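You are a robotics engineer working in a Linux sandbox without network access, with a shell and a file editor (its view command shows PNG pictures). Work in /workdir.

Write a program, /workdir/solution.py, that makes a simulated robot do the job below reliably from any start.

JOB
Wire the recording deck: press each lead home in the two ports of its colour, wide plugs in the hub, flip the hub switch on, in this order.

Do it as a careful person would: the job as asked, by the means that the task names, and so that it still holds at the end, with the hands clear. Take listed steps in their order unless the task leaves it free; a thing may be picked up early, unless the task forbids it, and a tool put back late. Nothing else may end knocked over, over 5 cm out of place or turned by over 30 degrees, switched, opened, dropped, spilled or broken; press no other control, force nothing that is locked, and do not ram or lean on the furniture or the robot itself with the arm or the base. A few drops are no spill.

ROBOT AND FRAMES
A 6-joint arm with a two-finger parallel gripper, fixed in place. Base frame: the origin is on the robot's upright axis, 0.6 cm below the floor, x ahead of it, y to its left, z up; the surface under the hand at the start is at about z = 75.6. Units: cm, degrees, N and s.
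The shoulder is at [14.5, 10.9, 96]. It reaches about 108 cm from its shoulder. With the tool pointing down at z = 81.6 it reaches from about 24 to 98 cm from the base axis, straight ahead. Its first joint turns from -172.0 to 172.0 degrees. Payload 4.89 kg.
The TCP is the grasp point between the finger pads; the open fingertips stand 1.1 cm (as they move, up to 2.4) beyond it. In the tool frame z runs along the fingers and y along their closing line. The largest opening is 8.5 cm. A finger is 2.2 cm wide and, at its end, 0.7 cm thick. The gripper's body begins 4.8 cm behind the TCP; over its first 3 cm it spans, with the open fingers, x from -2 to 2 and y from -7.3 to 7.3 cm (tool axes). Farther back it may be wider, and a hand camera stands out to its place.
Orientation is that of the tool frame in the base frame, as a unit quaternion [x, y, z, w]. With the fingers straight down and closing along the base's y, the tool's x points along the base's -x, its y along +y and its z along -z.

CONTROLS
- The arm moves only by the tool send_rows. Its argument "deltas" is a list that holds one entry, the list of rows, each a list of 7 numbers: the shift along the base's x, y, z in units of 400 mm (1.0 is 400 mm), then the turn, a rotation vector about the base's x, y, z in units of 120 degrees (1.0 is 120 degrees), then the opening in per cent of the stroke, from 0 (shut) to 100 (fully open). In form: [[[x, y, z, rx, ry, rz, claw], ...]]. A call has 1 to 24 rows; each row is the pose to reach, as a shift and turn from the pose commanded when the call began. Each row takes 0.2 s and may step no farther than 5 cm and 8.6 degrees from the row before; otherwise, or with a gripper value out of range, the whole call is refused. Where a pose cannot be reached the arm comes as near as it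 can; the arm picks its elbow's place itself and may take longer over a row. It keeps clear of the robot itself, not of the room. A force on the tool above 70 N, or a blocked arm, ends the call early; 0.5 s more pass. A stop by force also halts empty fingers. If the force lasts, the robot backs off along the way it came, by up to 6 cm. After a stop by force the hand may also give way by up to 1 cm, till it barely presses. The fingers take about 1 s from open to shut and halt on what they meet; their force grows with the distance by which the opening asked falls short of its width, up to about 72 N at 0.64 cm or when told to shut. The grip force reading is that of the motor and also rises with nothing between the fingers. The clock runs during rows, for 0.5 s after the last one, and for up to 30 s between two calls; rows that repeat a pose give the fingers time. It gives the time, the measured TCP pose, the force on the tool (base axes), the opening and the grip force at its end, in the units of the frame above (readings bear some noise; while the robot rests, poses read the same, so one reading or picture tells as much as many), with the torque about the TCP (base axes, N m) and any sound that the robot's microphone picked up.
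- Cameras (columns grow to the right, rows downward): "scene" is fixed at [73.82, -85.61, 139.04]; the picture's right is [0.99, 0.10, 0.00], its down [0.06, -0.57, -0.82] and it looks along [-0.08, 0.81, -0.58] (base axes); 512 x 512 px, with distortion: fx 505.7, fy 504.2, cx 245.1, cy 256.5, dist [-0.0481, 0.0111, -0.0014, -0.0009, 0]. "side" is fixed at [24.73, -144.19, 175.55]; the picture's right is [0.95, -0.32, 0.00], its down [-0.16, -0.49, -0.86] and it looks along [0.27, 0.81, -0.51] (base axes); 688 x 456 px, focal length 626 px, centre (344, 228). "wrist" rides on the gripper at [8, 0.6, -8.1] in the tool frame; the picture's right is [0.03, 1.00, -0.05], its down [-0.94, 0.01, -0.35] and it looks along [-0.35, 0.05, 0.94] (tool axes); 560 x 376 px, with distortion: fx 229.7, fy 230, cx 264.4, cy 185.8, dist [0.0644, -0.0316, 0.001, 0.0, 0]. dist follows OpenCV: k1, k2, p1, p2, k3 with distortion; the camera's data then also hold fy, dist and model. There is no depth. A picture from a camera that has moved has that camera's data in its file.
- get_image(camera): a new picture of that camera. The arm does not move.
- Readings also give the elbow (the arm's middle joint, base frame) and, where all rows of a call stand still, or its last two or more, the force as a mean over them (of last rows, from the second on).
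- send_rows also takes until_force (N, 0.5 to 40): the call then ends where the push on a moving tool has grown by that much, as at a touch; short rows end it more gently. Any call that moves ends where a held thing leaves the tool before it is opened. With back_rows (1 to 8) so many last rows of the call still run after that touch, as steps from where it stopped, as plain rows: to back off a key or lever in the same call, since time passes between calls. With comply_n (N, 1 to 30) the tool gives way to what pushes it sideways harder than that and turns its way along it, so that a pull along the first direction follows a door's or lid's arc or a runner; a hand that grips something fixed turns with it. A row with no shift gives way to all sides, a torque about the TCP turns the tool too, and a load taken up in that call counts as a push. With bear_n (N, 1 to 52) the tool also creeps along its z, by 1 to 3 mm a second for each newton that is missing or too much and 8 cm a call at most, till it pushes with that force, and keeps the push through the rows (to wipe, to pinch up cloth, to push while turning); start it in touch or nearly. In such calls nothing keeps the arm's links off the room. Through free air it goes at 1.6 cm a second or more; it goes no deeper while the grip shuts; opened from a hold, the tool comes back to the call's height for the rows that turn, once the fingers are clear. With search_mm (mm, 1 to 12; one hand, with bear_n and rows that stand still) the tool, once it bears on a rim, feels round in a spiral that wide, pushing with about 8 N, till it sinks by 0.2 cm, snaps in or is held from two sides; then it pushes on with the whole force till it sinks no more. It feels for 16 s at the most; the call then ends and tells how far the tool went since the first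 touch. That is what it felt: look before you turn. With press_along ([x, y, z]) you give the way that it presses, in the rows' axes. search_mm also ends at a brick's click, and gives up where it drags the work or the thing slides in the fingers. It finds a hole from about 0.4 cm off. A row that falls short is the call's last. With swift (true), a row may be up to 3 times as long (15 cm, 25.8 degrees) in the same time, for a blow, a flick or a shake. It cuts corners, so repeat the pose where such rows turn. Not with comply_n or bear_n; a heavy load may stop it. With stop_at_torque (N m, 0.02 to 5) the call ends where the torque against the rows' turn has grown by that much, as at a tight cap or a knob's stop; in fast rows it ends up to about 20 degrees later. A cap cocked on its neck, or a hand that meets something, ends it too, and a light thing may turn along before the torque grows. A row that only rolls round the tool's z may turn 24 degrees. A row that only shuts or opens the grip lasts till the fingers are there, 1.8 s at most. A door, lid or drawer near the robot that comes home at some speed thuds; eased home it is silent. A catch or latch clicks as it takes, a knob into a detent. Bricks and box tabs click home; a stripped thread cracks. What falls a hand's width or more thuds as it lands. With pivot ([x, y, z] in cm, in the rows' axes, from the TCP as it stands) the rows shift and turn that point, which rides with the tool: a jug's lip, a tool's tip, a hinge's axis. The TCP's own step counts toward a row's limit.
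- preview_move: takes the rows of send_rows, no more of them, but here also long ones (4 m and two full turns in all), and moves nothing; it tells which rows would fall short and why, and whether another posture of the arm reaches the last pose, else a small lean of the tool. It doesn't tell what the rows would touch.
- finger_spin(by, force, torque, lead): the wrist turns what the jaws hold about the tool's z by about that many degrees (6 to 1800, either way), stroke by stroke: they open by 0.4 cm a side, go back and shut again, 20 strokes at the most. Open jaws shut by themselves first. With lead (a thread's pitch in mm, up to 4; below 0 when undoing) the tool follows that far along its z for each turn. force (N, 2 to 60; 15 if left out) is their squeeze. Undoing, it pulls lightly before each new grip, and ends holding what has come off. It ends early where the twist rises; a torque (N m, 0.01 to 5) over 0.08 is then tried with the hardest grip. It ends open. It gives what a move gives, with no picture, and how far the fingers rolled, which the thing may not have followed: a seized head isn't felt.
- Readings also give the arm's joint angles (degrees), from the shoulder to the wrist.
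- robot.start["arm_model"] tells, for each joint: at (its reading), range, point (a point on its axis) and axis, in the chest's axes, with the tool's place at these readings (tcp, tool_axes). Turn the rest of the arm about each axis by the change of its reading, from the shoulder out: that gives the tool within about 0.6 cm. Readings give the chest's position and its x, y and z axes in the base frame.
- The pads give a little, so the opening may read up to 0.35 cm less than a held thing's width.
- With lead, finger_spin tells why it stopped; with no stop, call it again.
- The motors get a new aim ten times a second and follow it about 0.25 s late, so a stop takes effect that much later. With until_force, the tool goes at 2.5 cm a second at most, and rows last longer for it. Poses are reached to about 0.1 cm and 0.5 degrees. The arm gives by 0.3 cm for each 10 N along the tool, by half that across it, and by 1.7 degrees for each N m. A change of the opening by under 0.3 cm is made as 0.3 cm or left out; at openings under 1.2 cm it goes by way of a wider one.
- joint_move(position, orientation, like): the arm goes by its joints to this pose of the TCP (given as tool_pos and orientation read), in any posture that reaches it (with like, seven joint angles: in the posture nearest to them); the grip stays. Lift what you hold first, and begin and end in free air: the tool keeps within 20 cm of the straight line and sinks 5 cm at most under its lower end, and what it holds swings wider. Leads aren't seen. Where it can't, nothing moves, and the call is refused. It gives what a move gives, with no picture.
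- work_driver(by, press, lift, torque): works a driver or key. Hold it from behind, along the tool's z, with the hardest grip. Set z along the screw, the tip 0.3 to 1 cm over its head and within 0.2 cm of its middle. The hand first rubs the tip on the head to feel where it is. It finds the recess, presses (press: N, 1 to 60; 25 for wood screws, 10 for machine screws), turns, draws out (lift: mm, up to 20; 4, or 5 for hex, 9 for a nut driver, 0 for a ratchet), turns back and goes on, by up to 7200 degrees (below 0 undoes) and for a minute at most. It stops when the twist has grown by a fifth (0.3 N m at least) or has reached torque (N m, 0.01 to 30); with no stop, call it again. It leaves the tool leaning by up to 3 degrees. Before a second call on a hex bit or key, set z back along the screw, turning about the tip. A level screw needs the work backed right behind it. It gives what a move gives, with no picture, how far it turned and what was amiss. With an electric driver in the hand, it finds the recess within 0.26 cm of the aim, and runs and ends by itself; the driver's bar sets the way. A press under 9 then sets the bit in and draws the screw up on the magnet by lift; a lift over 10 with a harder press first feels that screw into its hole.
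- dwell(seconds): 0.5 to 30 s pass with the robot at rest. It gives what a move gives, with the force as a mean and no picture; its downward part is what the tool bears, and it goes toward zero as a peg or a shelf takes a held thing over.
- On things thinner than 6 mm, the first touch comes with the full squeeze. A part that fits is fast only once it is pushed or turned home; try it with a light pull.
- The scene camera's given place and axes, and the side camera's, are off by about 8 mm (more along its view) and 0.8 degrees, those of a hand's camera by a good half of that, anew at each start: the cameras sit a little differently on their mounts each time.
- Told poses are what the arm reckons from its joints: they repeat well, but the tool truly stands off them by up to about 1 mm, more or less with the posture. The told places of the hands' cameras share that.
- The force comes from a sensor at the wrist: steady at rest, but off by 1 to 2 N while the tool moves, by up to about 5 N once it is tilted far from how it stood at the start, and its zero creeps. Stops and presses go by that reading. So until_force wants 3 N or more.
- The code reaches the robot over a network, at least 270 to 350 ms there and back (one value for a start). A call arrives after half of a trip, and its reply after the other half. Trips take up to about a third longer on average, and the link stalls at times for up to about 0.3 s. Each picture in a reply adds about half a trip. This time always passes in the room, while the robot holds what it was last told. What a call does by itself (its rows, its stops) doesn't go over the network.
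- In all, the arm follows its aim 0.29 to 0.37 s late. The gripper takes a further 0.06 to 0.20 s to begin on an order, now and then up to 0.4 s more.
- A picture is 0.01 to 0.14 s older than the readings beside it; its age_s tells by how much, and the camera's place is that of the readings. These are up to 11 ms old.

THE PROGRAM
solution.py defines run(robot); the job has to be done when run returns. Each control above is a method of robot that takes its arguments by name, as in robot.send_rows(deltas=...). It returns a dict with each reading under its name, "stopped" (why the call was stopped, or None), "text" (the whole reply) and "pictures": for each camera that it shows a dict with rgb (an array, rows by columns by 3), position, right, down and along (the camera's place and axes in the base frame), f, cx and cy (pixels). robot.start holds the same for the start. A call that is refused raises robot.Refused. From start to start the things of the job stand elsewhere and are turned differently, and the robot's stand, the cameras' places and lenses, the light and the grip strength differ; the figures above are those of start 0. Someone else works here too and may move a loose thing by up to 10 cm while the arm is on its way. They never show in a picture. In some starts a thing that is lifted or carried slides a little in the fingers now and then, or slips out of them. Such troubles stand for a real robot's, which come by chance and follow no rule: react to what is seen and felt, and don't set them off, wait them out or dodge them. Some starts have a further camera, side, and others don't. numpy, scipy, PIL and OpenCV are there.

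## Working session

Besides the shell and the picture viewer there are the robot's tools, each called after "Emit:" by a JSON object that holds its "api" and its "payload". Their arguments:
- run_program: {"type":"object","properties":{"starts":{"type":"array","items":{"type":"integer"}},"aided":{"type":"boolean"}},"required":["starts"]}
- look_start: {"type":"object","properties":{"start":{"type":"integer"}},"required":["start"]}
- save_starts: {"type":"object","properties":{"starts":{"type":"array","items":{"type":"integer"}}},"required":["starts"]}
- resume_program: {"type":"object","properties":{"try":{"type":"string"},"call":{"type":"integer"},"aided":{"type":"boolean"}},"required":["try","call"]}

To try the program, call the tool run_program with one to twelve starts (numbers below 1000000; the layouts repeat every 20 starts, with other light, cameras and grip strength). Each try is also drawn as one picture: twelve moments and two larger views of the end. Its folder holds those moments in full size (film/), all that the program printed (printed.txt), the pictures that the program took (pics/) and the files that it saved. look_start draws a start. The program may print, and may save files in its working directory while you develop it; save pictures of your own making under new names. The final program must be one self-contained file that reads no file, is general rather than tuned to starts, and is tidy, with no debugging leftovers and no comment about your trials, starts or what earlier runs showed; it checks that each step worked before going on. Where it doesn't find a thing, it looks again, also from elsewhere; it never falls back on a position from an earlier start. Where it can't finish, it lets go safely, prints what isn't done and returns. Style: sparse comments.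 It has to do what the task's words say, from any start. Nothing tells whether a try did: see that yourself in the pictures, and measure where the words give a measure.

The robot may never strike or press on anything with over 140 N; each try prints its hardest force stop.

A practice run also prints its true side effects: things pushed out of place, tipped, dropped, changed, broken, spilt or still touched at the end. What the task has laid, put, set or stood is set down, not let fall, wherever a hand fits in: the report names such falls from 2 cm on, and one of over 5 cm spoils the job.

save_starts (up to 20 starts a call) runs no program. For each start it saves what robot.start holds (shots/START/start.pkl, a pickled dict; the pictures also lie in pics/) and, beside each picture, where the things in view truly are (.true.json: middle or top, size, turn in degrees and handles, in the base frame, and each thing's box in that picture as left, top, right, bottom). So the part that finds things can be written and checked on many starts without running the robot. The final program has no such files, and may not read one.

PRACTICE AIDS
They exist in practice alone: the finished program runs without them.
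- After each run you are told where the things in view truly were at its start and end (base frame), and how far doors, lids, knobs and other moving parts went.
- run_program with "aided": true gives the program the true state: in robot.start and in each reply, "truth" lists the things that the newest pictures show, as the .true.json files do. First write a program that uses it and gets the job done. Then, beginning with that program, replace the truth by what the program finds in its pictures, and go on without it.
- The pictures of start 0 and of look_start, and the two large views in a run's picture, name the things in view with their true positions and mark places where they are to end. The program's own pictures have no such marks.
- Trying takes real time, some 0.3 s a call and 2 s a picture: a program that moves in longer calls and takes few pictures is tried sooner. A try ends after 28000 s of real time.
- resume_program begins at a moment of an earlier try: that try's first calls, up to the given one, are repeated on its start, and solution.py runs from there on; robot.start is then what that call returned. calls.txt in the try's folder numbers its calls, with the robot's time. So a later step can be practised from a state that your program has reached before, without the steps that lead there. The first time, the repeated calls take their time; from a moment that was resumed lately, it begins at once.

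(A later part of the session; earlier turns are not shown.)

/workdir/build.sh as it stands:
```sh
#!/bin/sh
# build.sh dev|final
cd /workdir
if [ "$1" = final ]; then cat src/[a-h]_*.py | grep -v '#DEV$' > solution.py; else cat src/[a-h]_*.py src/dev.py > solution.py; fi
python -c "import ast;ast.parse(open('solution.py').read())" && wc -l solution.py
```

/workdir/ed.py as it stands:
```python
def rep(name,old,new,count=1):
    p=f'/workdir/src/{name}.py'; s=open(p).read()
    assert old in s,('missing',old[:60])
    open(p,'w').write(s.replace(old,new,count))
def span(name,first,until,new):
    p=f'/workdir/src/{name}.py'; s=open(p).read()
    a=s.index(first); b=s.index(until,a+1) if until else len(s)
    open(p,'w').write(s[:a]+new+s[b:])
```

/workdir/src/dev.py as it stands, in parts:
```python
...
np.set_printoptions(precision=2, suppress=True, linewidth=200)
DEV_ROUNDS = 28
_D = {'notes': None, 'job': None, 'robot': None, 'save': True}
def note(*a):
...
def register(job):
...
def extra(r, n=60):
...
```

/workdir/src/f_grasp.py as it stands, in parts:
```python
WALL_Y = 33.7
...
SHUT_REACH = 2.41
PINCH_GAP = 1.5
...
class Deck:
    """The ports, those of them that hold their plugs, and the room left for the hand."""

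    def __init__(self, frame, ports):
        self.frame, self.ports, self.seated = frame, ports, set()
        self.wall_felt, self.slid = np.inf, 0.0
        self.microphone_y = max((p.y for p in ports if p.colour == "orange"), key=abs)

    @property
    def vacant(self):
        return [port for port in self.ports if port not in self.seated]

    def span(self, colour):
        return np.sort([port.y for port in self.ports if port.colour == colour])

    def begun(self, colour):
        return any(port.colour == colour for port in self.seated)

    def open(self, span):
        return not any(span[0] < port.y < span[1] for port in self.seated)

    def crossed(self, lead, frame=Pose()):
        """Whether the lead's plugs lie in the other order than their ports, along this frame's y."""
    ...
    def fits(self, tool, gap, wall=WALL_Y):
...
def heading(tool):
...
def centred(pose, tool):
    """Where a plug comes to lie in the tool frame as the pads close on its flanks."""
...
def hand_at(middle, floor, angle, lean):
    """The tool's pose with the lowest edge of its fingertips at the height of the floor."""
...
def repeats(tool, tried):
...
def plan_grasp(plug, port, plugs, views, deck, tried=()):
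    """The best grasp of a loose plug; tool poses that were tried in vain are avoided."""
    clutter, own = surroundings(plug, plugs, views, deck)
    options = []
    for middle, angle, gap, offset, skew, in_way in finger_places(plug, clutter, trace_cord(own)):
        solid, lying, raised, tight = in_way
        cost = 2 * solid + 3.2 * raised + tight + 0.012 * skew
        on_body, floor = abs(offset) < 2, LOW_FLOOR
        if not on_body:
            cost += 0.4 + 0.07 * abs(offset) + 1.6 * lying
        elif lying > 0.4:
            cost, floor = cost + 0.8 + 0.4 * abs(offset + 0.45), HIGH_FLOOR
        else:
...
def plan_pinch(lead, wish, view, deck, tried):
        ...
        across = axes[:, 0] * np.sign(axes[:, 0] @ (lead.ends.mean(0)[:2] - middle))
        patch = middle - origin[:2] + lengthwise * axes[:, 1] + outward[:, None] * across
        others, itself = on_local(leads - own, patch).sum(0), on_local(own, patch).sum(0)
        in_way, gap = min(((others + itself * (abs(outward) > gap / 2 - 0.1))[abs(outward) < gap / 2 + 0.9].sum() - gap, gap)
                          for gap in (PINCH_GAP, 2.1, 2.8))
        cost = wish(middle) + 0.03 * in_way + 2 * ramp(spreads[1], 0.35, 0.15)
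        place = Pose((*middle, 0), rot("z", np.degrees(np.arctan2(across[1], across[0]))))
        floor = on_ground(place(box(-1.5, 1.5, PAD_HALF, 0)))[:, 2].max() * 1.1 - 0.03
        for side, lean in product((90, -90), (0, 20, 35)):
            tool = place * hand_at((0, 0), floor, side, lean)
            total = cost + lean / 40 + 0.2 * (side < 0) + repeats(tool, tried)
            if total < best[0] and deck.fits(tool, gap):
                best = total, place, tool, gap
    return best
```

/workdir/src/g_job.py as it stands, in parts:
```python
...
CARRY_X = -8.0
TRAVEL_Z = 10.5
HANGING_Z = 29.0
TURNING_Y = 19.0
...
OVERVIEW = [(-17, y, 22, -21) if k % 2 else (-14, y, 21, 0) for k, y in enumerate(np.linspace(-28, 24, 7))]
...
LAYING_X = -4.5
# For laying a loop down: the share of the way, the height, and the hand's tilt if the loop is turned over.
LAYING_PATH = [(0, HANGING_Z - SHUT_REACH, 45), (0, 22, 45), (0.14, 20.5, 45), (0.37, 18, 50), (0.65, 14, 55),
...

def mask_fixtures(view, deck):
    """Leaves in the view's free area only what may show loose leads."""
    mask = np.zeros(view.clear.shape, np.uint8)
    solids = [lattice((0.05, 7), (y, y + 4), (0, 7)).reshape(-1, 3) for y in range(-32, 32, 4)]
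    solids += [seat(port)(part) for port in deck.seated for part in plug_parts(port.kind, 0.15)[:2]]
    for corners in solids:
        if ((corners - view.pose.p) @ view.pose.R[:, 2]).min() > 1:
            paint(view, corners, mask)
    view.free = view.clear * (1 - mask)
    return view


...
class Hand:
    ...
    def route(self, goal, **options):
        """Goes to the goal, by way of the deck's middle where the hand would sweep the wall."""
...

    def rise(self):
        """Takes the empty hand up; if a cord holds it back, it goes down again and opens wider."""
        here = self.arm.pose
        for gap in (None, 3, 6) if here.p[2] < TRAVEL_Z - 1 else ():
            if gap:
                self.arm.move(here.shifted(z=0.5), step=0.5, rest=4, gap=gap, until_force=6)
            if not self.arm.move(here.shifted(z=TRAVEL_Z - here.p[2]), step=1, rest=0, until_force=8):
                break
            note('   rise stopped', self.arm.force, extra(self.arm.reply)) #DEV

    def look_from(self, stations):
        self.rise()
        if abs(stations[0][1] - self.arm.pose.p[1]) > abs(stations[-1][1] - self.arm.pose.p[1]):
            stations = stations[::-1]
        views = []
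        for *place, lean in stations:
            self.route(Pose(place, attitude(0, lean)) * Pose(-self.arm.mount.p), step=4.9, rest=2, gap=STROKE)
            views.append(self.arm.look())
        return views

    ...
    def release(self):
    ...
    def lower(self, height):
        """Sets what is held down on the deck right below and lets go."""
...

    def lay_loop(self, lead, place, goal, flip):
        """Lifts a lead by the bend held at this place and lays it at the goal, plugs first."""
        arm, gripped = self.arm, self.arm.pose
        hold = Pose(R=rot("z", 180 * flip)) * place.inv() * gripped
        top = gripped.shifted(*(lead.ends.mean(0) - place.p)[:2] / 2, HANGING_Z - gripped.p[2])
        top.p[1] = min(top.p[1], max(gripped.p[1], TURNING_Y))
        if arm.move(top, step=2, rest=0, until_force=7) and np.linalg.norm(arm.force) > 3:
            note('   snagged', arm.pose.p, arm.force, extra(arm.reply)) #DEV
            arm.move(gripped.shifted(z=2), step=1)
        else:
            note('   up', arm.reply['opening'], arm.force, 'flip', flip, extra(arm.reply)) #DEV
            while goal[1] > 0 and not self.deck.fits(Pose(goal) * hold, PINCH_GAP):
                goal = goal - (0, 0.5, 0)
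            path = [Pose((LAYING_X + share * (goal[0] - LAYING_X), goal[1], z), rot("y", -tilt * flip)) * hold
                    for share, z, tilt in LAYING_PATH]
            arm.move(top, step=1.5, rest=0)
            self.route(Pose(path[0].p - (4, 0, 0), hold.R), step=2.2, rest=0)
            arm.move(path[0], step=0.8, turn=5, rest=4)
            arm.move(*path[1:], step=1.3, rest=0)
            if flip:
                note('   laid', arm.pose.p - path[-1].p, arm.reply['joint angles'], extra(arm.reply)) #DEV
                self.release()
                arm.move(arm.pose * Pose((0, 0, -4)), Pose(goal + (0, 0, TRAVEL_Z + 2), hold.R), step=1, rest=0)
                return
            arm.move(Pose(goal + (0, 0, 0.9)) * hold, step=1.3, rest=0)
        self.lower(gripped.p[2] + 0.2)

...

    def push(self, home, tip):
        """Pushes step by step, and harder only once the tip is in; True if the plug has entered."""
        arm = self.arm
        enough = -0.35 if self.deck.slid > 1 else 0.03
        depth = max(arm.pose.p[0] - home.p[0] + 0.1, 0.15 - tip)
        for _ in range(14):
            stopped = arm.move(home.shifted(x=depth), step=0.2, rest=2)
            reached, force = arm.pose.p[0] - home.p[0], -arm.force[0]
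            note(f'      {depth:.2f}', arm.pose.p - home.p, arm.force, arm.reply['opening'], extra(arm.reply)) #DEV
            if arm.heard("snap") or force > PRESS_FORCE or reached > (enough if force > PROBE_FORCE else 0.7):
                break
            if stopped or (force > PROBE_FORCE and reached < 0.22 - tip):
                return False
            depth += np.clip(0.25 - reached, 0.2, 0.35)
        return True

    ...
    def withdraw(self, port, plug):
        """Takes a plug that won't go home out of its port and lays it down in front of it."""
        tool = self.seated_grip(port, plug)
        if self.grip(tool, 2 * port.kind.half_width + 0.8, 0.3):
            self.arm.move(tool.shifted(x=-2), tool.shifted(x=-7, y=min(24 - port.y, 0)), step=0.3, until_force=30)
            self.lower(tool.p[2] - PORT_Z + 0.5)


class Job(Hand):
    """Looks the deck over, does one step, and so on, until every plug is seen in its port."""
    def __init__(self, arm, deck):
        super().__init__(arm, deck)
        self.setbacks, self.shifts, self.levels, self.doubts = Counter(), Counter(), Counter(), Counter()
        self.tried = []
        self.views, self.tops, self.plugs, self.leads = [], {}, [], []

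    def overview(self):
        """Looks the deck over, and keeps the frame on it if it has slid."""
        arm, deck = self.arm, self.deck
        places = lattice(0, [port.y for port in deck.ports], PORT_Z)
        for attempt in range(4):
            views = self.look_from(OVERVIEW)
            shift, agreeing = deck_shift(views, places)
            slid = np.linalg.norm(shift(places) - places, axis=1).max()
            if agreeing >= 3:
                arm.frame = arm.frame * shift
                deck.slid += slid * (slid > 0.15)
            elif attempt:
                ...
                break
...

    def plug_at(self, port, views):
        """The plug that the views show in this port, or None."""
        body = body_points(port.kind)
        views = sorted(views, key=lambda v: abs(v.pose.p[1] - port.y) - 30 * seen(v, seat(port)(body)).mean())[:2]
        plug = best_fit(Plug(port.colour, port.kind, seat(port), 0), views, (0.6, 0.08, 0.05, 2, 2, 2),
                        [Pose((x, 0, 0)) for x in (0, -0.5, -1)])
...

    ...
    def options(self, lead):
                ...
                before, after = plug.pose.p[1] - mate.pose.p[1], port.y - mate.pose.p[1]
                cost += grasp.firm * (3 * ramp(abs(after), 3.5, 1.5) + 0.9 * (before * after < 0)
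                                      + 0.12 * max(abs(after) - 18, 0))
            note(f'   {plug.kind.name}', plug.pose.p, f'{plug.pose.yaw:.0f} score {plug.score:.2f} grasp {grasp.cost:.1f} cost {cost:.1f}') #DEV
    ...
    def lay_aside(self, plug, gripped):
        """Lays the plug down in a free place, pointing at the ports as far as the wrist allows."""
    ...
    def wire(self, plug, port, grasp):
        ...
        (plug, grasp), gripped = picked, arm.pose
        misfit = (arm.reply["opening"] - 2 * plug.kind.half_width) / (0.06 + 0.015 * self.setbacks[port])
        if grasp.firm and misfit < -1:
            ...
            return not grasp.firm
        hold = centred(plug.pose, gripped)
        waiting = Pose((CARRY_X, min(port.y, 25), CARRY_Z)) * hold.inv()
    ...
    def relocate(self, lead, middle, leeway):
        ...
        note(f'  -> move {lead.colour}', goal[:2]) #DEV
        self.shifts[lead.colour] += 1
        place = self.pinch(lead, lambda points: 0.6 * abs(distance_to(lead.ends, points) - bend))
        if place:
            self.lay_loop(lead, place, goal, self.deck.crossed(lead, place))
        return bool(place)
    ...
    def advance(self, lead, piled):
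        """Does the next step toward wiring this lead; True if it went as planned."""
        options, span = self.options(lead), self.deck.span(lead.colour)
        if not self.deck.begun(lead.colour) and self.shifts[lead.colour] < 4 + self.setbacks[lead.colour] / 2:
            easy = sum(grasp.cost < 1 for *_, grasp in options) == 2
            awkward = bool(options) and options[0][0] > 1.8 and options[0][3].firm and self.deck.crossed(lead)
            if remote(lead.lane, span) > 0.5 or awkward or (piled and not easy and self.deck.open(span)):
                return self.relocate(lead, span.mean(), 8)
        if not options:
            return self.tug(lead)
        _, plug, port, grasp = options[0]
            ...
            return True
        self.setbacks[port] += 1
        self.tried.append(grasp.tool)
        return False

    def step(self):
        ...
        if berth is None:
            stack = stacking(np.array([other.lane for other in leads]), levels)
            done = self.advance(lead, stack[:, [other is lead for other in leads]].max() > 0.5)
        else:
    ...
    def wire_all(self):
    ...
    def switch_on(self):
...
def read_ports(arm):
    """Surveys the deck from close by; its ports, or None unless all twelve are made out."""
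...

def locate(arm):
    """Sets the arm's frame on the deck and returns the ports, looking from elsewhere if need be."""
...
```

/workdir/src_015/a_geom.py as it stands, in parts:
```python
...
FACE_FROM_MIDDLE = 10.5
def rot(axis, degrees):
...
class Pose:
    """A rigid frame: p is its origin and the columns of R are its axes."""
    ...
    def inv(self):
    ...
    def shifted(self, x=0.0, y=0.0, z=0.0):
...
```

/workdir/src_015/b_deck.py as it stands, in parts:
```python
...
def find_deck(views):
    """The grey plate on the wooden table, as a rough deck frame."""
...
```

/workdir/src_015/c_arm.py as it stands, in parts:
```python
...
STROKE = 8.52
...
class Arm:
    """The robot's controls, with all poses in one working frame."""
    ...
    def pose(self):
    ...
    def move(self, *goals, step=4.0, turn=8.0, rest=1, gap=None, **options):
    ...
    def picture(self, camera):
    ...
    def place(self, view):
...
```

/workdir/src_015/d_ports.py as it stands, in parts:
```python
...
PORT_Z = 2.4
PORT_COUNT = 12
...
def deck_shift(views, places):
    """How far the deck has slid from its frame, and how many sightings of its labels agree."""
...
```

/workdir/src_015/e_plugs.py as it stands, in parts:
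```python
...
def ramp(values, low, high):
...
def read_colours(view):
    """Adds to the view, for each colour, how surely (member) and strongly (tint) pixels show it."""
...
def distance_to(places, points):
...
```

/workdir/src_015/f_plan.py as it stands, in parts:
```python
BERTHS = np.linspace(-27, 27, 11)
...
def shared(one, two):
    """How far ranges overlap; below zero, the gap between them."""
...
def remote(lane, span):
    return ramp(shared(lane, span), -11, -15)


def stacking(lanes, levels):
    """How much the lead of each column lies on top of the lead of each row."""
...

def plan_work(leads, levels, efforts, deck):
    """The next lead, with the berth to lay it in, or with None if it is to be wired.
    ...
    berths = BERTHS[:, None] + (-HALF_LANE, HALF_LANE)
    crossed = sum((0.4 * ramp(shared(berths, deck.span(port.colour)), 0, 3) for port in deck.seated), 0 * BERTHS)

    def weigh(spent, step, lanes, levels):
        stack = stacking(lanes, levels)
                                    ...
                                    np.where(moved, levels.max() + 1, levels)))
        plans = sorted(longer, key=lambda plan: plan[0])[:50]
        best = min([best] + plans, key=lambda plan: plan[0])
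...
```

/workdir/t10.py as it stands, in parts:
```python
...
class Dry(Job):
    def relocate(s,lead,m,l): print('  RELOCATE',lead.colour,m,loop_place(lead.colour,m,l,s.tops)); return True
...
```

```bash
cd /workdir && cat > e3.py <<'E'
from ed import *
# laying
span('g_job','# For laying a loop down','\n\ndef mask_fixtures','''# For laying a loop down: the share of the way back, and the height of the fingertips.
LAYING_PATH = [(0, HANGING_Z - SHUT_REACH), (0, 22), (0.14, 20.5), (0.37, 18), (0.65, 14), (0.88, 7), (0.96, 4)]
NEAREST_WRIST, HAND_LENGTH = 32.0, 26.6
GLANCES = ((0, 0, 0), (0, -8, -6), (-6, 6, -3), (6, 0, 4))
''')
span('g_job','    def lay_loop(','    def push(','''    def lay_loop(self, lead, place, goal):
        """Lifts a lead by the bend held at this place and lays it at the goal, plugs first.

        A crossed lead is turned round; its bend is then let go tilted, so that the cord isn't wrung."""
        arm, gripped = self.arm, self.arm.pose
        top = gripped.shifted(*(lead.ends.mean(0) - place.p)[:2] / 2, HANGING_Z - gripped.p[2])
        top.p[1] = min(top.p[1], max(gripped.p[1], TURNING_Y))
        if arm.move(top, step=2, rest=0, until_force=7) and np.linalg.norm(arm.force) > 3:
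            note('   snagged', arm.pose.p, arm.force, extra(arm.reply)) #DEV
            arm.move(gripped.shifted(z=2), step=1)
            self.lower(gripped.p[2] + 0.2)
            return
        turned = self.deck.crossed(lead, place)
        note('   up', arm.reply['opening'], arm.force, 'flip', turned, extra(arm.reply)) #DEV
        hold = hand_at((0, 0), 0, heading(place.inv() * gripped) + 180 * turned, 0)
        while goal[1] > 0 and not self.deck.fits(Pose(goal) * hold, PINCH_GAP):
            goal = goal - (0, 0.5, 0)
        room = (np.linalg.norm(arm.frame(goal)[:2]) - NEAREST_WRIST) / HAND_LENGTH
        tilt = rot("y", -turned * np.degrees(np.arcsin(np.clip(room, 0, 0.85))))
        path = [Pose((LAYING_X + share * (goal[0] - LAYING_X), goal[1], z), tilt) * hold for share, z in LAYING_PATH]
        arm.move(top, step=1.5, rest=0)
        self.route(Pose(path[0].p - (4, 0, 0), hold.R), step=2.2, rest=0)
        arm.move(path[0], step=0.8, turn=5, rest=4)
        arm.move(*path[1:], step=1.3, rest=0)
        note('   laid', arm.pose.p - path[-1].p, arm.reply['opening'], arm.reply['joint angles'][3], extra(arm.reply)) #DEV
        if turned:
            self.release()
            arm.move(arm.pose * Pose((0, 0, -4)), Pose(goal + (0, 0, TRAVEL_Z + 2), hold.R), step=1, rest=0)
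        else:
            arm.move(Pose(goal + (0, 0, 1.2)) * hold, step=1.3, rest=0)
            self.lower(SHUT_REACH + 0.2)

''')
rep('g_job','self.lay_loop(lead, place, goal, self.deck.crossed(lead, place))','self.lay_loop(lead, place, goal)')
rep('f_grasp','''        for side, lean in product((90, -90), (0, 20, 35)):
            tool = place * hand_at((0, 0), floor, side, lean)
            total = cost + lean / 40 + 0.2 * (side < 0) + repeats(tool, tried)''','''        for side, lean in product((90, -90), (0, 20, 35)):
            tool = place * hand_at((0, 0), floor, side, lean)
            total = cost + lean / 40 + 0.2 * ((side < 0) != deck.crossed(lead, place)) + repeats(tool, tried)''')
# rise
span('g_job','    def rise(self):','    def look_from','''    def rise(self):
        """Takes the empty hand up, opening on the way; if a cord holds it back, it goes down and opens wider."""
        arm, here = self.arm, self.arm.pose
        for gap in (None, 3, 6) if here.p[2] < TRAVEL_Z - 1 else ():
            if gap:
                arm.move(here.shifted(z=0.5), step=0.5, rest=4, gap=gap, until_force=6)
            clear = here.shifted(z=max(CLEAR_Z - here.p[2], 0))
            if not (arm.move(clear, step=1, rest=0, until_force=8)
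                    or arm.move(here.shifted(z=TRAVEL_Z - here.p[2]), step=1, rest=0, until_force=8,
                                gap=max(arm.gap, 4.5 * self.deck.fits(clear, 4.5, WALL_Y + 0.5)))):
                break
            note('   rise stopped', self.arm.force, extra(self.arm.reply)) #DEV

''')
rep('g_job','TRAVEL_Z = 10.5\n','CLEAR_Z = 6.0\nTRAVEL_Z = 10.5\n')
# slide budget
rep('f_grasp','''        self.wall_felt, self.slid = np.inf, 0.0
''','''        self.first_frame, self.wall_felt = frame, np.inf
''')
rep('f_grasp','''    def span(self, colour):''','''    @property
    def slid(self):
        middle = (-FACE_FROM_MIDDLE, 0, 0)
        return np.linalg.norm(self.frame(middle) - self.first_frame(middle))

    def span(self, colour):''')
rep('g_job','self.deck.slid > 1 else','self.deck.slid > 2 else')
span('g_job','        for attempt in range(4):\n            views = self.look_from(OVERVIEW)','    def plug_at','''        for glance in (None, *GLANCES, None):
            views = self.look_from(OVERVIEW)
            shift, agreeing = deck_shift(views, places)
            if agreeing >= 4:
                deck.frame = arm.frame = arm.frame * shift
                if agreeing >= 9 or abs(shift(places) - places).max() < 0.3:
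                    return [read_colours(arm.place(view)) for view in views]
            elif glance:
                rough = sight_deck(arm, glance)
                deck.frame = arm.frame = rough.shifted(z=arm.frame.p[2] - rough.p[2])
        raise LookupError("the deck is out of sight")

''')
rep('g_job','.mean())[:2]\n        plug = best_fit','.mean())[:3]\n        plug = best_fit')
rep('g_job','''            self.lower(tool.p[2] - PORT_Z + 0.5)
''','''            self.lower(tool.p[2] - PORT_Z + 0.5)
            self.deck.seated.discard(port)
''')
span('g_job','''        misfit = (arm.reply["opening"]''','''        hold = centred(plug.pose, gripped)''','''        askew = abs(arm.reply["opening"] - 2 * plug.kind.half_width) > min(0.06 + 0.015 * self.setbacks[port], 0.15)
        if askew or not grasp.firm:
            self.lay_aside(plug, gripped)
            return not grasp.firm
''')
rep('g_job','0.9 * (before * after < 0)\n                                      + 0.12 * max(abs(after) - 18, 0))','''(before * after < 0) * crossing
                                      + 0.08 * max(abs(after) - 18, 0))''')
rep('g_job','''        options = []
        for plug in sorted(lead.plugs''','''        options, crossing = [], 0.9 if self.deck.crossed(lead) else 4
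        for plug in sorted(lead.plugs''')
span('g_job','''        if not self.deck.begun(lead.colour) and self.shifts''','''        if not options:''','''        if not self.deck.begun(lead.colour) and self.shifts[lead.colour] < 4 + self.setbacks[lead.colour] / 2:
            easy = sum(grasp.cost < 1 for *_, grasp in options) == 2
            awkward = self.deck.crossed(lead) or self.fumbles[lead.colour] > 1
            if remote(lead.lane, span) > 0.5 or awkward or (piled and not easy and self.deck.open(span)):
                near_end = span[abs(span - lead.lane.mean()).argmin()]
                return self.relocate(lead, span.mean() if self.deck.open(span) else near_end, 8)
''')
rep('g_job','''        self.setbacks[port] += 1
''','''        self.setbacks[port] += 1
        self.fumbles[port.colour] += 1
''')
rep('g_job','''        self.shifts[lead.colour] += 1
''','''        self.shifts[lead.colour] += 1
        self.fumbles[lead.colour] = 0
''')
rep('g_job','self.setbacks, self.shifts, self.levels, self.doubts = Counter(), Counter(), Counter(), Counter()','self.setbacks, self.fumbles, self.shifts, self.levels, self.doubts = (Counter() for _ in range(5))')
rep('g_job','''            stack = stacking(np.array([other.lane for other in leads]), levels)
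            done = self.advance(lead, stack[:, [other is lead for other in leads]].max() > 0.5)''','''            done = self.advance(lead, any(touch(lead, other) for other in leads if other is not lead))''')
# planner
span('f_plan','def stacking(','def plan_work','''def touch(one, two):
    return distance_to(one.cord, two.cord).min() < 0.45


def stacking(contact, levels):
    """How much the lead of each column lies on top of the lead of each row."""
    return (levels > levels[:, None]) * contact


''')
span('f_plan','    def weigh(','        plans = sorted(longer','''    def weigh(spent, step, lanes, contact, levels):
        stack = stacking(contact, levels)
        buries = ramp(shared(spans[:, None] + (-2, 2), lanes), 0.3, 3.5)
        orders = precedes @ (3 * buries + 3 * stack + 1.5 * encloses + 4 * begun).ravel()
        fetching = np.maximum(remote(lanes, spans), 0.8 * stack.max(0)).sum() + 0.3 * stack.sum()
        step = step or (leads[ranks[orders.argmin()].argmin()], None)
        return spent + orders.min() + fetching, spent, step, lanes, contact, levels

    contact = np.array([[touch(one, two) for one in leads] for two in leads], float)
    best = weigh(0, None, np.array([lead.lane for lead in leads]), contact, levels)
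    plans = [best]
    for depth in range(5):
        longer = []
        for _, spent, step, lanes, contact, levels in plans:
            costs = spent + efforts + 9 * begun + 3 * stacking(contact, levels).sum(1)
            for k, b in np.argwhere((costs[:, None] < best[0]) & (abs(lanes.mean(1)[:, None] - BERTHS) > 6)):
                moved, touching = np.arange(count) == k, contact.copy()
                touching[k] = touching[:, k] = ramp(shared(berths[b], lanes), 0, 2.5)
                longer.append(weigh(costs[k] + crossed[b], step if depth else (leads[k], BERTHS[b]),
                                    np.where(moved[:, None], berths[b], lanes), touching,
                                    np.where(moved, levels.max() + 1, levels)))
''')
rep('f_plan','sum((0.4 * ramp(shared(berths','sum((0.7 * ramp(shared(berths')
# ending
span('g_job','def locate(arm):',None,'''def sight_deck(arm, glance):
    """A rough frame for the deck, as seen from high above."""
    arm.move(arm.frame.inv() * arm.home * Pose(glance), rest=2, gap=STROKE)
    return find_deck([arm.picture("scene"), arm.picture("wrist")])


def locate(arm):
    """Sets the arm's frame on the deck and returns the deck, looking from elsewhere if need be."""
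    for glance in GLANCES:
        arm.frame, arm.mount_fix = sight_deck(arm, glance), Pose()
        if ports := read_ports(arm):
            return Deck(arm.frame, ports)
    return None


def run(robot):
    arm = Arm(robot)
    deck = locate(arm)
    if not deck:
        print("Not done: the ports could not be made out; no lead is wired and the hub is off.")
        return
    job, switched = Job(arm, deck), False
    register(job) #DEV
    try:
        switched = job.wire_all() and job.switch_on()
        if switched and arm.latched < PORT_COUNT:
            job.wire_all()
    except (LookupError, robot.Refused) as trouble:
        print("Stopped:", trouble)
        note(_tb.format_exc()) #DEV
    job.let_go()
    for port in deck.vacant:
        print(f"Not done: a {port.kind.name} {port.colour} plug is not in its port.")
    if arm.latched < len(deck.seated):
        print("Not done: a plug has not snapped home.")
    if not switched:
        print("Not done: the hub is not switched on.")
''')
rep('g_job','''    def lay_loop(self''','''    def let_go(self):
        if self.arm.gap == 0 and self.arm.reply["opening"] > 0.08:
            self.lower(SHUT_REACH + 0.2)
        self.rise()

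    def lay_loop(self''')
E
python e3.py && sed -i 's/DEV_ROUNDS = 28/DEV_ROUNDS = 30/' src/dev.py && ./build.sh dev && python t10.py 015_start0:0 015_start1:0 015_start3:0 015_start3:1 015_start4:0 015_start5:0 015_start5:1 015_start6:0 015_start8:0 015_start8:6 015_start3:11 015_start5:11 013_start2:0 013_start10:0 2>&1 | grep -v '^  t ' | cut -c1-150
```

```text
1805 solution.py
015_start0 0
  plan 6.6 B[11,15]2>-27 G[-29,-24]2>5 O[-18,-10]2 R[-13,0]2 W[1,8]2>-27 Y[23,35]2
  RELOCATE green 21.6 [-25.5  20.5   0. ]
015_start1 0
  plan 5.4 B[8,17]2>-27 G[-29,-13]2>22 O[-19,-11]2>-27 R[-8,-2]2 W[-3,8]2>-16 Y[26,31]2
  RELOCATE green 21.6 [-25.5  21.    0. ]
015_start3 0
  plan 6.1 B[10,21]2>-27 G[-31,-20]2>5 O[-19,-10]1>-27 R[-8,-2]2 W[2,6]2>-16 Y[19,35]2
  RELOCATE green 27.0 [-22.5  26.5   0. ]
015_start3 1
  plan 7.7 B[10,20]2>-27 G[18,29]2>-5 O[-19,-10]1>-27 R[-8,-2]2 W[2,6]2>-16 Y[19,35]2
  RELOCATE green -5.399999999999999 [-25.5  -4.    0. ]
015_start4 0
  plan 6.7 B[14,22]2>-27 G[-29,-16]2>11 O[-18,-14]2>-27 R[-11,4]2 W[4,10]2>-16 Y[22,28]2
  RELOCATE green 27.0 [-25.5  26.5   0. ]
015_start5 0
  plan 6.1 B[11,21]2>-27 G[-31,-21]2>5 O[-19,-11]2>-27 R[-9,0]2 W[-0,15]2>-16 Y[22,28]2
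  RELOCATE green 27.0 [-25.   24.5   0. ]
015_start5 1
  plan 7.2 B[11,21]2>-27 G[18,26]2>-5 O[-19,-11]2 R[-9,0]2 W[0,15]2>-27 Y[22,28]2
  RELOCATE green -5.399999999999999 [-25.  -7.   0.]
015_start6 0
  plan 6.6 B[15,21]2>-27 G[-29,-23]2>5 O[-20,-10]2 R[-12,-1]2 W[4,14]2>-27 Y[20,29]2
  RELOCATE green 27.0 [-23.5  26.5   0. ]
015_start8 0
  plan 6.3 B[12,20]2>-27 G[-34,-20]2>11 O[-18,-13]2>-27 R[-11,4]2 W[2,12]2>-16 Y[17,27]2
  RELOCATE green 27.0 [-22.5  25.5   0. ]
015_start8 6
  plan 6.0 B[-29,-21]2 G[6,19]2 O[-32,-23]2 R[-11,4]2 W[-22,-11]1>-27 Y[17,28]2
  RELOCATE white -27.0 [-25.5 -23.    0. ]
015_start3 11
  plan 3.1 B[-31,-23]2 O[-19,-10]1>0 R[-18,-2]2>27 W[-30,-21]2
  RELOCATE red 27.0 [-25.   26.5   0. ]
015_start5 11
  plan 2.2 B[-31,-22]2 O[-28,-20]2 R[-8,0]2 W[-21,-13]1
   narrow [-4.73 -5.06  0.45] 13 score 0.86 grasp 0.5 cost 2.5
   wide [-5.53 -0.67  0.45] 12 score 0.78 grasp 2.9 cost 3.2
  RELOCATE red 1.7014797591436224 [-25.5   0.    0. ]
013_start2 0
  plan 6.1 B[8,19]2>-27 G[-30,-20]2>11 O[-22,-13]2>-27 R[-11,3]2 W[2,7]2>-16 Y[20,29]2
  RELOCATE green 27.0 [-25.   26.5   0. ]
013_start10 0
  plan 6.1 B[8,22]2>-27 G[-39,-23]2>5 O[-21,-9]2>-27 R[-11,-2]2 W[-1,4]2>-16 Y[22,30]2
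  RELOCATE green 27.0 [-25.5  26.5   0. ]
```

```bash
cd /workdir && cat > e4.py <<'E'
from ed import *
rep('f_plan','''    contact = np.array([[touch(one, two) for one in leads] for two in leads], float)
''','''    contact = np.array([[touch(one, two) for one in leads] for two in leads])
''')
rep('f_plan','''    return distance_to(one.cord, two.cord).min() < 0.45
''','''    """How far two leads lie across each other, from 0 to 1."""
    return (distance_to(one.cord, two.cord).min() < 0.45) * ramp(shared(one.lane, two.lane), 0.5, 3.5)
''')
rep('f_plan','1.5 * encloses','2.5 * encloses')
rep('g_job','any(touch(lead, other) for','any(touch(lead, other) > 0.5 for')
E
python e4.py && ./build.sh dev && python t10.py 015_start0:0 015_start3:1 015_start5:1 015_start6:0 015_start8:6 015_start8:7 2>&1 | grep -v '^  t ' | cut -c1-150
```

```text
1806 solution.py
015_start0 0
  plan 7.4 B[11,15]2>-27 G[-29,-24]2>27 O[-18,-10]2>16 R[-13,0]2>-27 W[1,8]2 Y[23,35]2
  RELOCATE green 27.0 [-25.   26.5   0. ]
015_start3 1
  plan 7.3 B[10,20]2>-27 G[18,29]2 O[-19,-10]1>-27 R[-8,-2]2 W[2,6]2>-16 Y[19,35]2
  RELOCATE blue -27.0 [-25. -27.   0.]
015_start5 1
  plan 7.4 B[11,21]2>-27 G[18,26]2 O[-19,-11]2>-27 R[-9,0]2 W[0,15]2>-16 Y[22,28]2
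  RELOCATE blue -27.0 [-25. -27.   0.]
015_start6 0
  plan 6.9 B[15,21]2>-27 G[-29,-23]2>5 O[-20,-10]2>-27 R[-12,-1]2 W[4,14]2>-16 Y[20,29]2
  RELOCATE green 27.0 [-23.5  26.5   0. ]
015_start8 6
  plan 2.6 B[-29,-21]2 G[6,19]2 O[-32,-23]2 R[-11,4]2 W[-22,-11]1 Y[17,28]2
   wide [-6.64  7.28  0.45] 2 score 0.85 grasp 0.0 cost 0.0
   narrow [-7.46 18.06  0.45] 1 score 0.80 grasp 2.8 cost 2.8
  RELOCATE green 11.50512101098931 [-24.5   7.    0. ]
015_start8 7
  plan 2.3 B[-29,-22]2 G[2,13]2 O[-32,-23]2 R[-11,4]2 W[-22,-11]1 Y[17,28]2
   wide [-6.57  2.88  0.45] 2 score 0.83 grasp 0.9 cost 1.0
   narrow [-6.76 12.31  0.45] 0 score 0.87 grasp 0.7 cost 0.7
  -> narrow green to 14.5
```

```bash
cd /workdir && cat > e5.py <<'E'
from ed import *
rep('f_plan','''    return ramp(shared(lane, span), -11, -15)''','''    return ramp(shared(lane, span), -2, -14)''')
rep('f_plan','np.maximum(remote(lanes, spans), 0.8','np.maximum(1.6 * remote(lanes, spans), 0.8')
rep('g_job','remote(lead.lane, span) > 0.5','remote(lead.lane, span) > 0.75')
E
python e5.py && ./build.sh dev && python t10.py 015_start0:0 015_start1:0 015_start3:0 015_start4:0 015_start5:0 013_start2:0 013_start10:0 2>&1 | grep 'plan' | cut -c1-150
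```

```text
1806 solution.py
  plan 7.5 B[11,15]2>-27 G[-29,-24]2>5 O[-18,-10]2>-27 R[-13,0]2 W[1,8]2>-27 Y[23,35]2
  plan 5.9 B[8,17]2>-27 G[-29,-13]2>22 O[-19,-11]2>-27 R[-8,-2]2 W[-3,8]2>-16 Y[26,31]2
  plan 6.3 B[10,21]2>-27 G[-31,-20]2>5 O[-19,-10]1>-27 R[-8,-2]2 W[2,6]2>-16 Y[19,35]2
  plan 6.7 B[14,22]2>-27 G[-29,-16]2>11 O[-18,-14]2>-27 R[-11,4]2 W[4,10]2>-16 Y[22,28]2
  plan 6.1 B[11,21]2>-27 G[-31,-21]2>5 O[-19,-11]2>-27 R[-9,0]2 W[-0,15]2>-16 Y[22,28]2
  plan 6.1 B[8,19]2>-27 G[-30,-20]2>11 O[-22,-13]2>-27 R[-11,3]2 W[2,7]2>-16 Y[20,29]2
  plan 6.3 B[8,22]2>-27 G[-39,-23]2>5 O[-21,-9]2>-27 R[-11,-2]2 W[-1,4]2>-16 Y[22,30]2
```

Emit:
{"api": "run_program", "payload": {"starts": [0,1,3,4,7,8,9,13], "aided": true}}

```text
start 0: the program ran to its end; ended at 1930 s after 917 calls; force stops 0; side effects: none; picture: runs/018_start0/film.png
truly, at the start (base frame, cm): red lead middle [72.9, -19.7, 77.0]; wide red plug middle [82.7, -25.2, 77.2], turned -99.0 degrees; narrow red plug middle [78.8, -27.9, 77.2], turned -125.0 degrees; yellow lead middle [81.9, 14.6, 77.0]; wide yellow plug middle [90.8, 8.2, 77.2], turned -145.0 degrees; narrow yellow plug middle [88.7, 6.3, 77.2], turned -133.0 degrees; green lead middle [64.1, -41.5, 77.1]; wide green plug middle [71.7, -41.0, 77.2], turned -112.0 degrees; narrow green plug middle [75.8, -40.3, 77.3], turned -117.0 degrees; white lead middle [75.3, -12.3, 77.1]; wide white plug middle [85.7, -14.2, 77.2], turned -57.0 degrees; narrow white plug middle [85.0, -9.7, 77.2], turned -80.0 degrees; orange lead middle [69.0, -27.1, 77.1]; round orange plug middle [80.0, -30.7, 77.3], turned -110.0 degrees; round orange plug middle [77.8, -33.3, 77.3], turned -108.0 degrees; blue lead middle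 [73.6, -2.6, 77.0]
truly, at the end (base frame, cm): red lead middle [73.6, -16.7, 77.6]; wide red plug middle [86.1, -16.0, 79.2], turned 79.0 degrees; narrow red plug middle [77.7, -24.4, 77.3], turned 44.0 degrees; yellow lead middle [79.8, -3.0, 79.3]; wide yellow plug middle [86.9, -12.5, 79.2], turned 72.0 degrees; narrow yellow plug middle [90.3, 2.8, 79.1], turned 81.0 degrees; green lead middle [78.3, -2.7, 78.0]; wide green plug middle [87.6, -9.2, 79.2], turned 74.0 degrees; narrow green plug middle [89.0, -3.5, 79.2], turned 77.0 degrees; white lead middle [66.9, -36.4, 78.2]; wide white plug middle [77.5, -37.3, 78.3], turned 56.0 degrees; narrow white plug middle [76.9, -34.9, 78.0], turned 111.0 degrees; orange lead middle [63.4, -37.5, 77.1]; round orange plug middle [75.1, -36.3, 77.3], turned -92.0 degrees; round orange plug middle [73.4, -43.4, 77.3], turned -101.0 degrees; blue lead middle [63.9, -40.3, 77.0]
Not done: a round blue plug is not in its port.
Not done: a round orange plug is not in its port.
Not done: a narrow white plug is not in its port.
Not done: a wide white plug is not in its port.
Not done: a round orange plug is not in its port.
Not done: a round blue plug is not in its port.
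Not done: a narrow red plug is not in its port.
Not done: the hub is not switched on.

start 1: the program ran to its end; ended at 2177 s after 1058 calls; force stops 0; side effects: none; picture: runs/018_start1/film.png
truly, at the start (base frame, cm): red lead middle [60.0, -14.6, 75.7]; wide red plug middle [71.0, -14.4, 75.9], turned -97.0 degrees; narrow red plug middle [70.4, -18.6, 75.9], turned -97.0 degrees; yellow lead middle [65.3, 18.4, 75.7]; wide yellow plug middle [76.2, 17.3, 75.9], turned -106.0 degrees; narrow yellow plug middle [75.3, 14.5, 75.9], turned -118.0 degrees; green lead middle [60.8, -29.7, 76.0]; wide green plug middle [71.4, -36.1, 75.9], turned -121.0 degrees; narrow green plug middle [64.3, -39.4, 75.9], turned -137.0 degrees; white lead middle [64.3, -5.4, 75.7]; wide white plug middle [75.2, -5.2, 75.9], turned -111.0 degrees; narrow white plug middle [74.2, -11.2, 75.9], turned -123.0 degrees; orange lead middle [58.6, -25.1, 75.7]; round orange plug middle [71.3, -23.5, 76.0], turned -90.0 degrees; round orange plug middle [67.5, -29.7, 76.0], turned -99.0 degrees; blue lead middle [64.7, 0.5, 75.8]
truly, at the end (base frame, cm): red lead middle [60.7, -3.5, 75.9]; wide red plug middle [71.3, -8.2, 75.9], turned 84.0 degrees; narrow red plug middle [71.5, 0.0, 75.9], turned 84.0 degrees; yellow lead middle [67.7, 0.9, 76.6]; wide yellow plug middle [77.0, -7.0, 77.8], turned 83.0 degrees; narrow yellow plug middle [78.2, 9.5, 75.9], turned 126.0 degrees; green lead middle [66.8, 0.4, 76.6]; wide green plug middle [77.3, -3.7, 77.8], turned 84.0 degrees; narrow green plug middle [77.8, 2.2, 77.8], turned 86.0 degrees; white lead middle [64.5, -23.1, 76.5]; wide white plug middle [75.6, -20.6, 77.8], turned -96.0 degrees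; narrow white plug middle [74.7, -26.5, 77.8], turned -96.0 degrees; orange lead middle [64.8, -23.9, 76.7]; round orange plug middle [76.2, -17.2, 77.9], turned -96.0 degrees; round orange plug middle [74.6, -32.6, 77.9], turned -96.0 degrees; blue lead middle [61.1, -39.9, 76.0]
Not done: a round blue plug is not in its port.
Not done: a wide red plug is not in its port.
Not done: a narrow red plug is not in its port.
Not done: the hub is not switched on.

start 3: the program ran to its end; ended at 2170 s after 1035 calls; force stops 0; side effects: none; picture: runs/018_start3/film.png
truly, at the start (base frame, cm): red lead middle [41.6, 45.8, 75.5]; wide red plug middle [47.0, 55.7, 75.7], turned -45.0 degrees; narrow red plug middle [49.9, 52.7, 75.7], turned -44.0 degrees; yellow lead middle [19.1, 74.0, 75.4]; wide yellow plug middle [29.5, 78.1, 75.7], turned -112.0 degrees; narrow yellow plug middle [29.8, 71.0, 75.7], turned -100.0 degrees; green lead middle [57.9, 30.9, 75.5]; wide green plug middle [58.2, 41.0, 75.7], turned -36.0 degrees; narrow green plug middle [65.9, 40.3, 75.7], turned -11.0 degrees; white lead middle [36.1, 54.5, 75.7]; wide white plug middle [44.8, 62.7, 75.8], turned -18.0 degrees; narrow white plug middle [42.5, 59.8, 75.7], turned -36.0 degrees; orange lead middle [47.5, 40.2, 75.5]; round orange plug middle [53.4, 50.8, 75.8], turned -39.0 degrees; round orange plug middle [58.4, 43.8, 75.8], turned -65.0 degrees; blue lead middle [30.3, 62.2, 75.5]
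truly, at the end (base frame, cm): red lead middle [35.1, 64.7, 76.2]; wide red plug middle [49.3, 64.9, 77.6], turned 130.0 degrees; narrow red plug middle [31.6, 79.4, 76.0], turned 172.0 degrees; yellow lead middle [33.6, 67.6, 76.8]; wide yellow plug middle [47.1, 67.5, 77.6], turned 129.0 degrees; narrow yellow plug middle [36.8, 79.4, 77.6], turned 134.0 degrees; green lead middle [35.7, 64.4, 76.6]; wide green plug middle [45.0, 70.0, 77.6], turned 132.0 degrees; narrow green plug middle [40.9, 74.6, 77.6], turned 129.0 degrees; white lead middle [49.0, 48.7, 76.3]; wide white plug middle [55.9, 57.0, 77.6], turned -48.0 degrees; narrow white plug middle [59.8, 52.5, 77.6], turned -50.0 degrees; orange lead middle [53.5, 33.6, 75.6]; round orange plug middle [59.8, 43.3, 75.8], turned -47.0 degrees; round orange plug middle [64.1, 38.3, 75.8], turned -57.0 degrees; blue lead middle [56.3, 31.9, 75.5]
Not done: a round blue plug is not in its port.
Not done: a round orange plug is not in its port.
Not done: a round orange plug is not in its port.
Not done: a round blue plug is not in its port.
Not done: the hub is not switched on.

start 4: the program ran to its end; ended at 2099 s after 1004 calls; force stops 0; side effects: none; picture: runs/018_start4/film.png
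truly, at the start (base frame, cm): red lead middle [60.5, 23.1, 77.1]; wide red plug middle [67.6, 33.0, 77.4], turned -44.0 degrees; narrow red plug middle [72.4, 20.9, 77.4], turned -92.0 degrees; yellow lead middle [51.7, 52.3, 77.1]; wide yellow plug middle [63.0, 55.3, 77.4], turned -79.0 degrees; narrow yellow plug middle [61.7, 52.1, 77.4], turned -73.0 degrees; green lead middle [60.6, 9.2, 77.4]; wide green plug middle [71.6, 6.8, 77.4], turned -119.0 degrees; narrow green plug middle [68.8, 1.6, 77.4], turned -124.0 degrees; white lead middle [55.8, 33.6, 77.1]; wide white plug middle [64.1, 39.0, 77.4], turned -77.0 degrees; narrow white plug middle [67.6, 35.9, 77.4], turned -72.0 degrees; orange lead middle [60.2, 11.5, 77.2]; round orange plug middle [69.5, 14.7, 77.5], turned -85.0 degrees; round orange plug middle [72.2, 13.5, 77.5], turned -75.0 degrees; blue lead middle [53.1, 45.6, 77.2]
truly, at the end (base frame, cm): red lead middle [52.2, 57.2, 77.1]; wide red plug middle [63.1, 52.2, 77.4], turned 78.0 degrees; narrow red plug middle [62.8, 60.7, 77.4], turned 88.0 degrees; yellow lead middle [57.4, 46.7, 78.1]; wide yellow plug middle [65.5, 40.8, 77.9], turned 99.0 degrees; narrow yellow plug middle [69.5, 52.2, 79.3], turned 106.0 degrees; green lead middle [62.3, 38.8, 78.3]; wide green plug middle [72.5, 40.1, 79.3], turned 104.0 degrees; narrow green plug middle [71.0, 45.8, 79.2], turned 109.0 degrees; white lead middle [66.6, 18.2, 78.0]; wide white plug middle [76.4, 23.6, 79.3], turned -77.0 degrees; narrow white plug middle [77.7, 17.6, 79.3], turned -75.0 degrees; orange lead middle [61.1, 24.2, 77.4]; round orange plug middle [72.7, 24.3, 77.5], turned 108.0 degrees; round orange plug middle [69.9, 32.4, 77.5], turned 108.0 degrees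; blue lead middle [64.3, 1.6, 77.2]
Not done: a round blue plug is not in its port.
Not done: a round orange plug is not in its port.
Not done: a round orange plug is not in its port.
Not done: a round blue plug is not in its port.
Not done: a wide red plug is not in its port.
Not done: a wide yellow plug is not in its port.
Not done: a narrow red plug is not in its port.
Not done: the hub is not switched on.

start 7: the program ran to its end; ended at 2314 s after 1146 calls; force stops 0; side effects: none; picture: runs/018_start7/film.png
truly, at the start (base frame, cm): red lead middle [63.4, 5.6, 76.1]; wide red plug middle [75.0, 4.0, 76.1], turned -107.0 degrees; narrow red plug middle [72.7, 2.2, 76.1], turned -85.0 degrees; yellow lead middle [64.3, 35.6, 75.9]; wide yellow plug middle [73.7, 33.1, 76.1], turned -147.0 degrees; narrow yellow plug middle [73.6, 28.7, 76.1], turned -126.0 degrees; green lead middle [58.6, -19.6, 75.9]; wide green plug middle [69.3, -15.7, 76.1], turned -90.0 degrees; narrow green plug middle [68.4, -22.0, 76.1], turned -46.0 degrees; white lead middle [62.9, 10.0, 76.0]; wide white plug middle [73.9, 13.0, 76.1], turned -73.0 degrees; narrow white plug middle [73.2, 10.4, 76.1], turned -89.0 degrees; orange lead middle [59.4, -4.4, 75.9]; round orange plug middle [70.9, -3.1, 76.2], turned -100.0 degrees; round orange plug middle [68.8, -9.4, 76.2], turned -138.0 degrees; blue lead middle [64.9, 17.5, 75.9]
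truly, at the end (base frame, cm): red lead middle [68.9, 19.1, 76.9]; wide red plug middle [78.8, 9.0, 78.0], turned 92.0 degrees; narrow red plug middle [76.0, 33.8, 76.4], turned 133.0 degrees; yellow lead middle [67.7, 18.9, 76.7]; wide yellow plug middle [78.5, 12.5, 78.1], turned 88.0 degrees; narrow yellow plug middle [77.3, 25.0, 76.1], turned 120.0 degrees; green lead middle [67.7, 16.7, 76.9]; wide green plug middle [78.4, 15.7, 78.0], turned 96.0 degrees; narrow green plug middle [78.0, 21.8, 78.1], turned 91.0 degrees; white lead middle [68.5, -3.8, 77.2]; wide white plug middle [79.3, -1.3, 78.1], turned -84.0 degrees; narrow white plug middle [79.2, -6.9, 78.0], turned -97.0 degrees; orange lead middle [69.2, -6.6, 77.2]; round orange plug middle [79.4, 2.2, 78.1], turned -87.0 degrees; round orange plug middle [80.1, -13.2, 78.1], turned -87.0 degrees; blue lead middle [64.0, -20.7, 76.0]
Not done: a round blue plug is not in its port.
Not done: a round blue plug is not in its port.
Not done: a narrow yellow plug is not in its port.
Not done: a narrow red plug is not in its port.
Not done: the hub is not switched on.

start 8: the program ran to its end; ended at 1642 s after 808 calls; force stops 0; side effects: none; picture: runs/018_start8/film.png
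truly, at the start (base frame, cm): red lead middle [65.5, -3.9, 77.4]; wide red plug middle [75.5, -8.9, 77.6], turned -137.0 degrees; narrow red plug middle [71.2, -13.8, 77.6], turned -135.0 degrees; yellow lead middle [69.6, 17.4, 77.5]; wide yellow plug middle [81.0, 19.6, 77.6], turned -54.0 degrees; narrow yellow plug middle [77.3, 21.6, 77.6], turned -34.0 degrees; green lead middle [58.1, -32.3, 77.3]; wide green plug middle [64.4, -23.1, 77.6], turned -56.0 degrees; narrow green plug middle [71.1, -33.8, 77.6], turned -90.0 degrees; white lead middle [66.8, 5.2, 77.4]; wide white plug middle [76.7, -1.3, 77.6], turned -135.0 degrees; narrow white plug middle [73.6, -1.3, 77.6], turned -107.0 degrees; orange lead middle [59.4, -17.5, 77.4]; round orange plug middle [70.1, -19.2, 77.7], turned -108.0 degrees; round orange plug middle [70.3, -21.0, 77.7], turned -100.0 degrees; blue lead middle [63.5, 15.1, 77.6]
truly, at the end (base frame, cm): red lead middle [71.7, 11.1, 79.0]; wide red plug middle [77.9, -3.1, 79.6], turned 77.0 degrees; narrow red plug middle [82.3, 22.1, 79.6], turned 83.0 degrees; yellow lead middle [71.4, 10.1, 78.6]; wide yellow plug middle [78.5, 0.2, 79.6], turned -101.0 degrees; narrow yellow plug middle [81.1, 15.8, 79.6], turned -98.0 degrees; green lead middle [69.0, 8.2, 78.3]; wide green plug middle [79.1, 3.5, 79.5], turned 79.0 degrees; narrow green plug middle [80.0, 9.4, 79.5], turned 80.0 degrees; white lead middle [65.1, -14.5, 78.2]; wide white plug middle [76.2, -13.3, 79.6], turned -100.0 degrees; narrow white plug middle [75.0, -19.1, 79.6], turned -100.0 degrees; orange lead middle [67.6, -13.2, 80.8]; round orange plug middle [77.0, -10.0, 79.6], turned -100.0 degrees; round orange plug middle [74.3, -25.1, 79.6],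 turned -100.0 degrees; blue lead middle [66.5, -17.7, 78.7]

start 9: the program ran to its end; ended at 1670 s after 798 calls; force stops 0; side effects: none; picture: runs/018_start9/film.png
truly, at the start (base frame, cm): red lead middle [71.4, -5.0, 75.8]; wide red plug middle [82.4, -4.6, 76.0], turned -79.0 degrees; narrow red plug middle [81.7, -7.7, 76.0], turned -96.0 degrees; yellow lead middle [74.3, 22.5, 75.8]; wide yellow plug middle [84.1, 25.0, 76.0], turned -100.0 degrees; narrow yellow plug middle [85.8, 18.2, 76.0], turned -103.0 degrees; green lead middle [62.6, -27.9, 75.8]; wide green plug middle [70.5, -26.2, 76.0], turned -108.0 degrees; narrow green plug middle [74.8, -26.4, 76.0], turned -61.0 degrees; white lead middle [70.5, 3.7, 75.8]; wide white plug middle [80.8, 5.3, 76.0], turned -100.0 degrees; narrow white plug middle [81.5, 0.8, 76.0], turned -116.0 degrees; orange lead middle [65.7, -15.5, 75.8]; round orange plug middle [77.5, -10.4, 76.1], turned -78.0 degrees; round orange plug middle [75.4, -20.3, 76.1], turned -80.0 degrees; blue lead middle [72.6, 11.4, 75.8]
truly, at the end (base frame, cm): red lead middle [78.2, 12.9, 77.4]; wide red plug middle [84.9, -0.9, 77.9], turned 81.0 degrees; narrow red plug middle [88.5, 24.6, 78.0], turned 82.0 degrees; yellow lead middle [76.3, 11.9, 77.0]; wide yellow plug middle [85.4, 2.5, 77.9], turned 79.0 degrees; narrow yellow plug middle [87.5, 18.2, 77.9], turned 83.0 degrees; green lead middle [75.6, 9.8, 76.7]; wide green plug middle [85.8, 5.8, 77.9], turned 84.0 degrees; narrow green plug middle [86.5, 11.9, 77.9], turned 77.0 degrees; white lead middle [72.3, -13.3, 76.6]; wide white plug middle [83.5, -11.1, 77.9], turned -96.0 degrees; narrow white plug middle [82.5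, -17.0, 77.9], turned -99.0 degrees; orange lead middle [72.8, -13.7, 76.8]; round orange plug middle [84.2, -7.7, 77.9], turned -98.0 degrees; round orange plug middle [82.1, -22.9, 77.9], turned -98.0 degrees; blue lead middle [74.0, -15.7, 77.1]

start 13: the program ran to its end; ended at 1465 s after 726 calls; force stops 0; side effects: none; picture: runs/018_start13/film.png
truly, at the start (base frame, cm): red lead middle [65.6, 4.6, 76.6]; wide red plug middle [77.1, 7.3, 76.8], turned -93.0 degrees; narrow red plug middle [75.6, 0.8, 76.8], turned -82.0 degrees; yellow lead middle [61.8, 33.1, 76.6]; wide yellow plug middle [72.3, 35.6, 76.8], turned -92.0 degrees; narrow yellow plug middle [72.7, 33.4, 76.8], turned -83.0 degrees; green lead middle [62.4, -9.1, 76.7]; wide green plug middle [74.7, -6.7, 76.8], turned -108.0 degrees; narrow green plug middle [70.0, -18.3, 76.8], turned -130.0 degrees; white lead middle [64.5, 15.1, 76.6]; wide white plug middle [76.0, 18.5, 76.8], turned -83.0 degrees; narrow white plug middle [73.8, 15.8, 76.8], turned -61.0 degrees; orange lead middle [67.1, -8.3, 76.6]; round orange plug middle [75.8, -2.2, 76.9], turned -81.0 degrees; round orange plug middle [78.7, -6.4, 76.9], turned -50.0 degrees; blue lead middle [64.0, 27.2, 76.7]
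truly, at the end (base frame, cm): red lead middle [69.1, 24.6, 77.7]; wide red plug middle [78.6, 12.8, 78.7], turned 89.0 degrees; narrow red plug middle [76.6, 38.2, 78.8], turned 99.0 degrees; yellow lead middle [68.1, 22.5, 78.6]; wide yellow plug middle [78.3, 15.9, 78.8], turned 99.0 degrees; narrow yellow plug middle [77.1, 31.9, 78.8], turned 93.0 degrees; green lead middle [68.4, 22.9, 79.2]; wide green plug middle [78.2, 19.4, 78.8], turned 97.0 degrees; narrow green plug middle [77.5, 25.5, 78.8], turned 90.0 degrees; white lead middle [69.0, -1.3, 77.4]; wide white plug middle [79.5, 2.5, 78.7], turned -86.0 degrees; narrow white plug middle [79.9, -3.5, 78.7], turned -86.0 degrees; orange lead middle [69.6, -2.0, 77.6]; round orange plug middle [79.5, 5.9, 78.8], turned -85.0 degrees; round orange plug middle [80.7, -9.5, 78.8], turned -86.0 degrees; blue lead middle [71.2, -4.1, 77.9]
```

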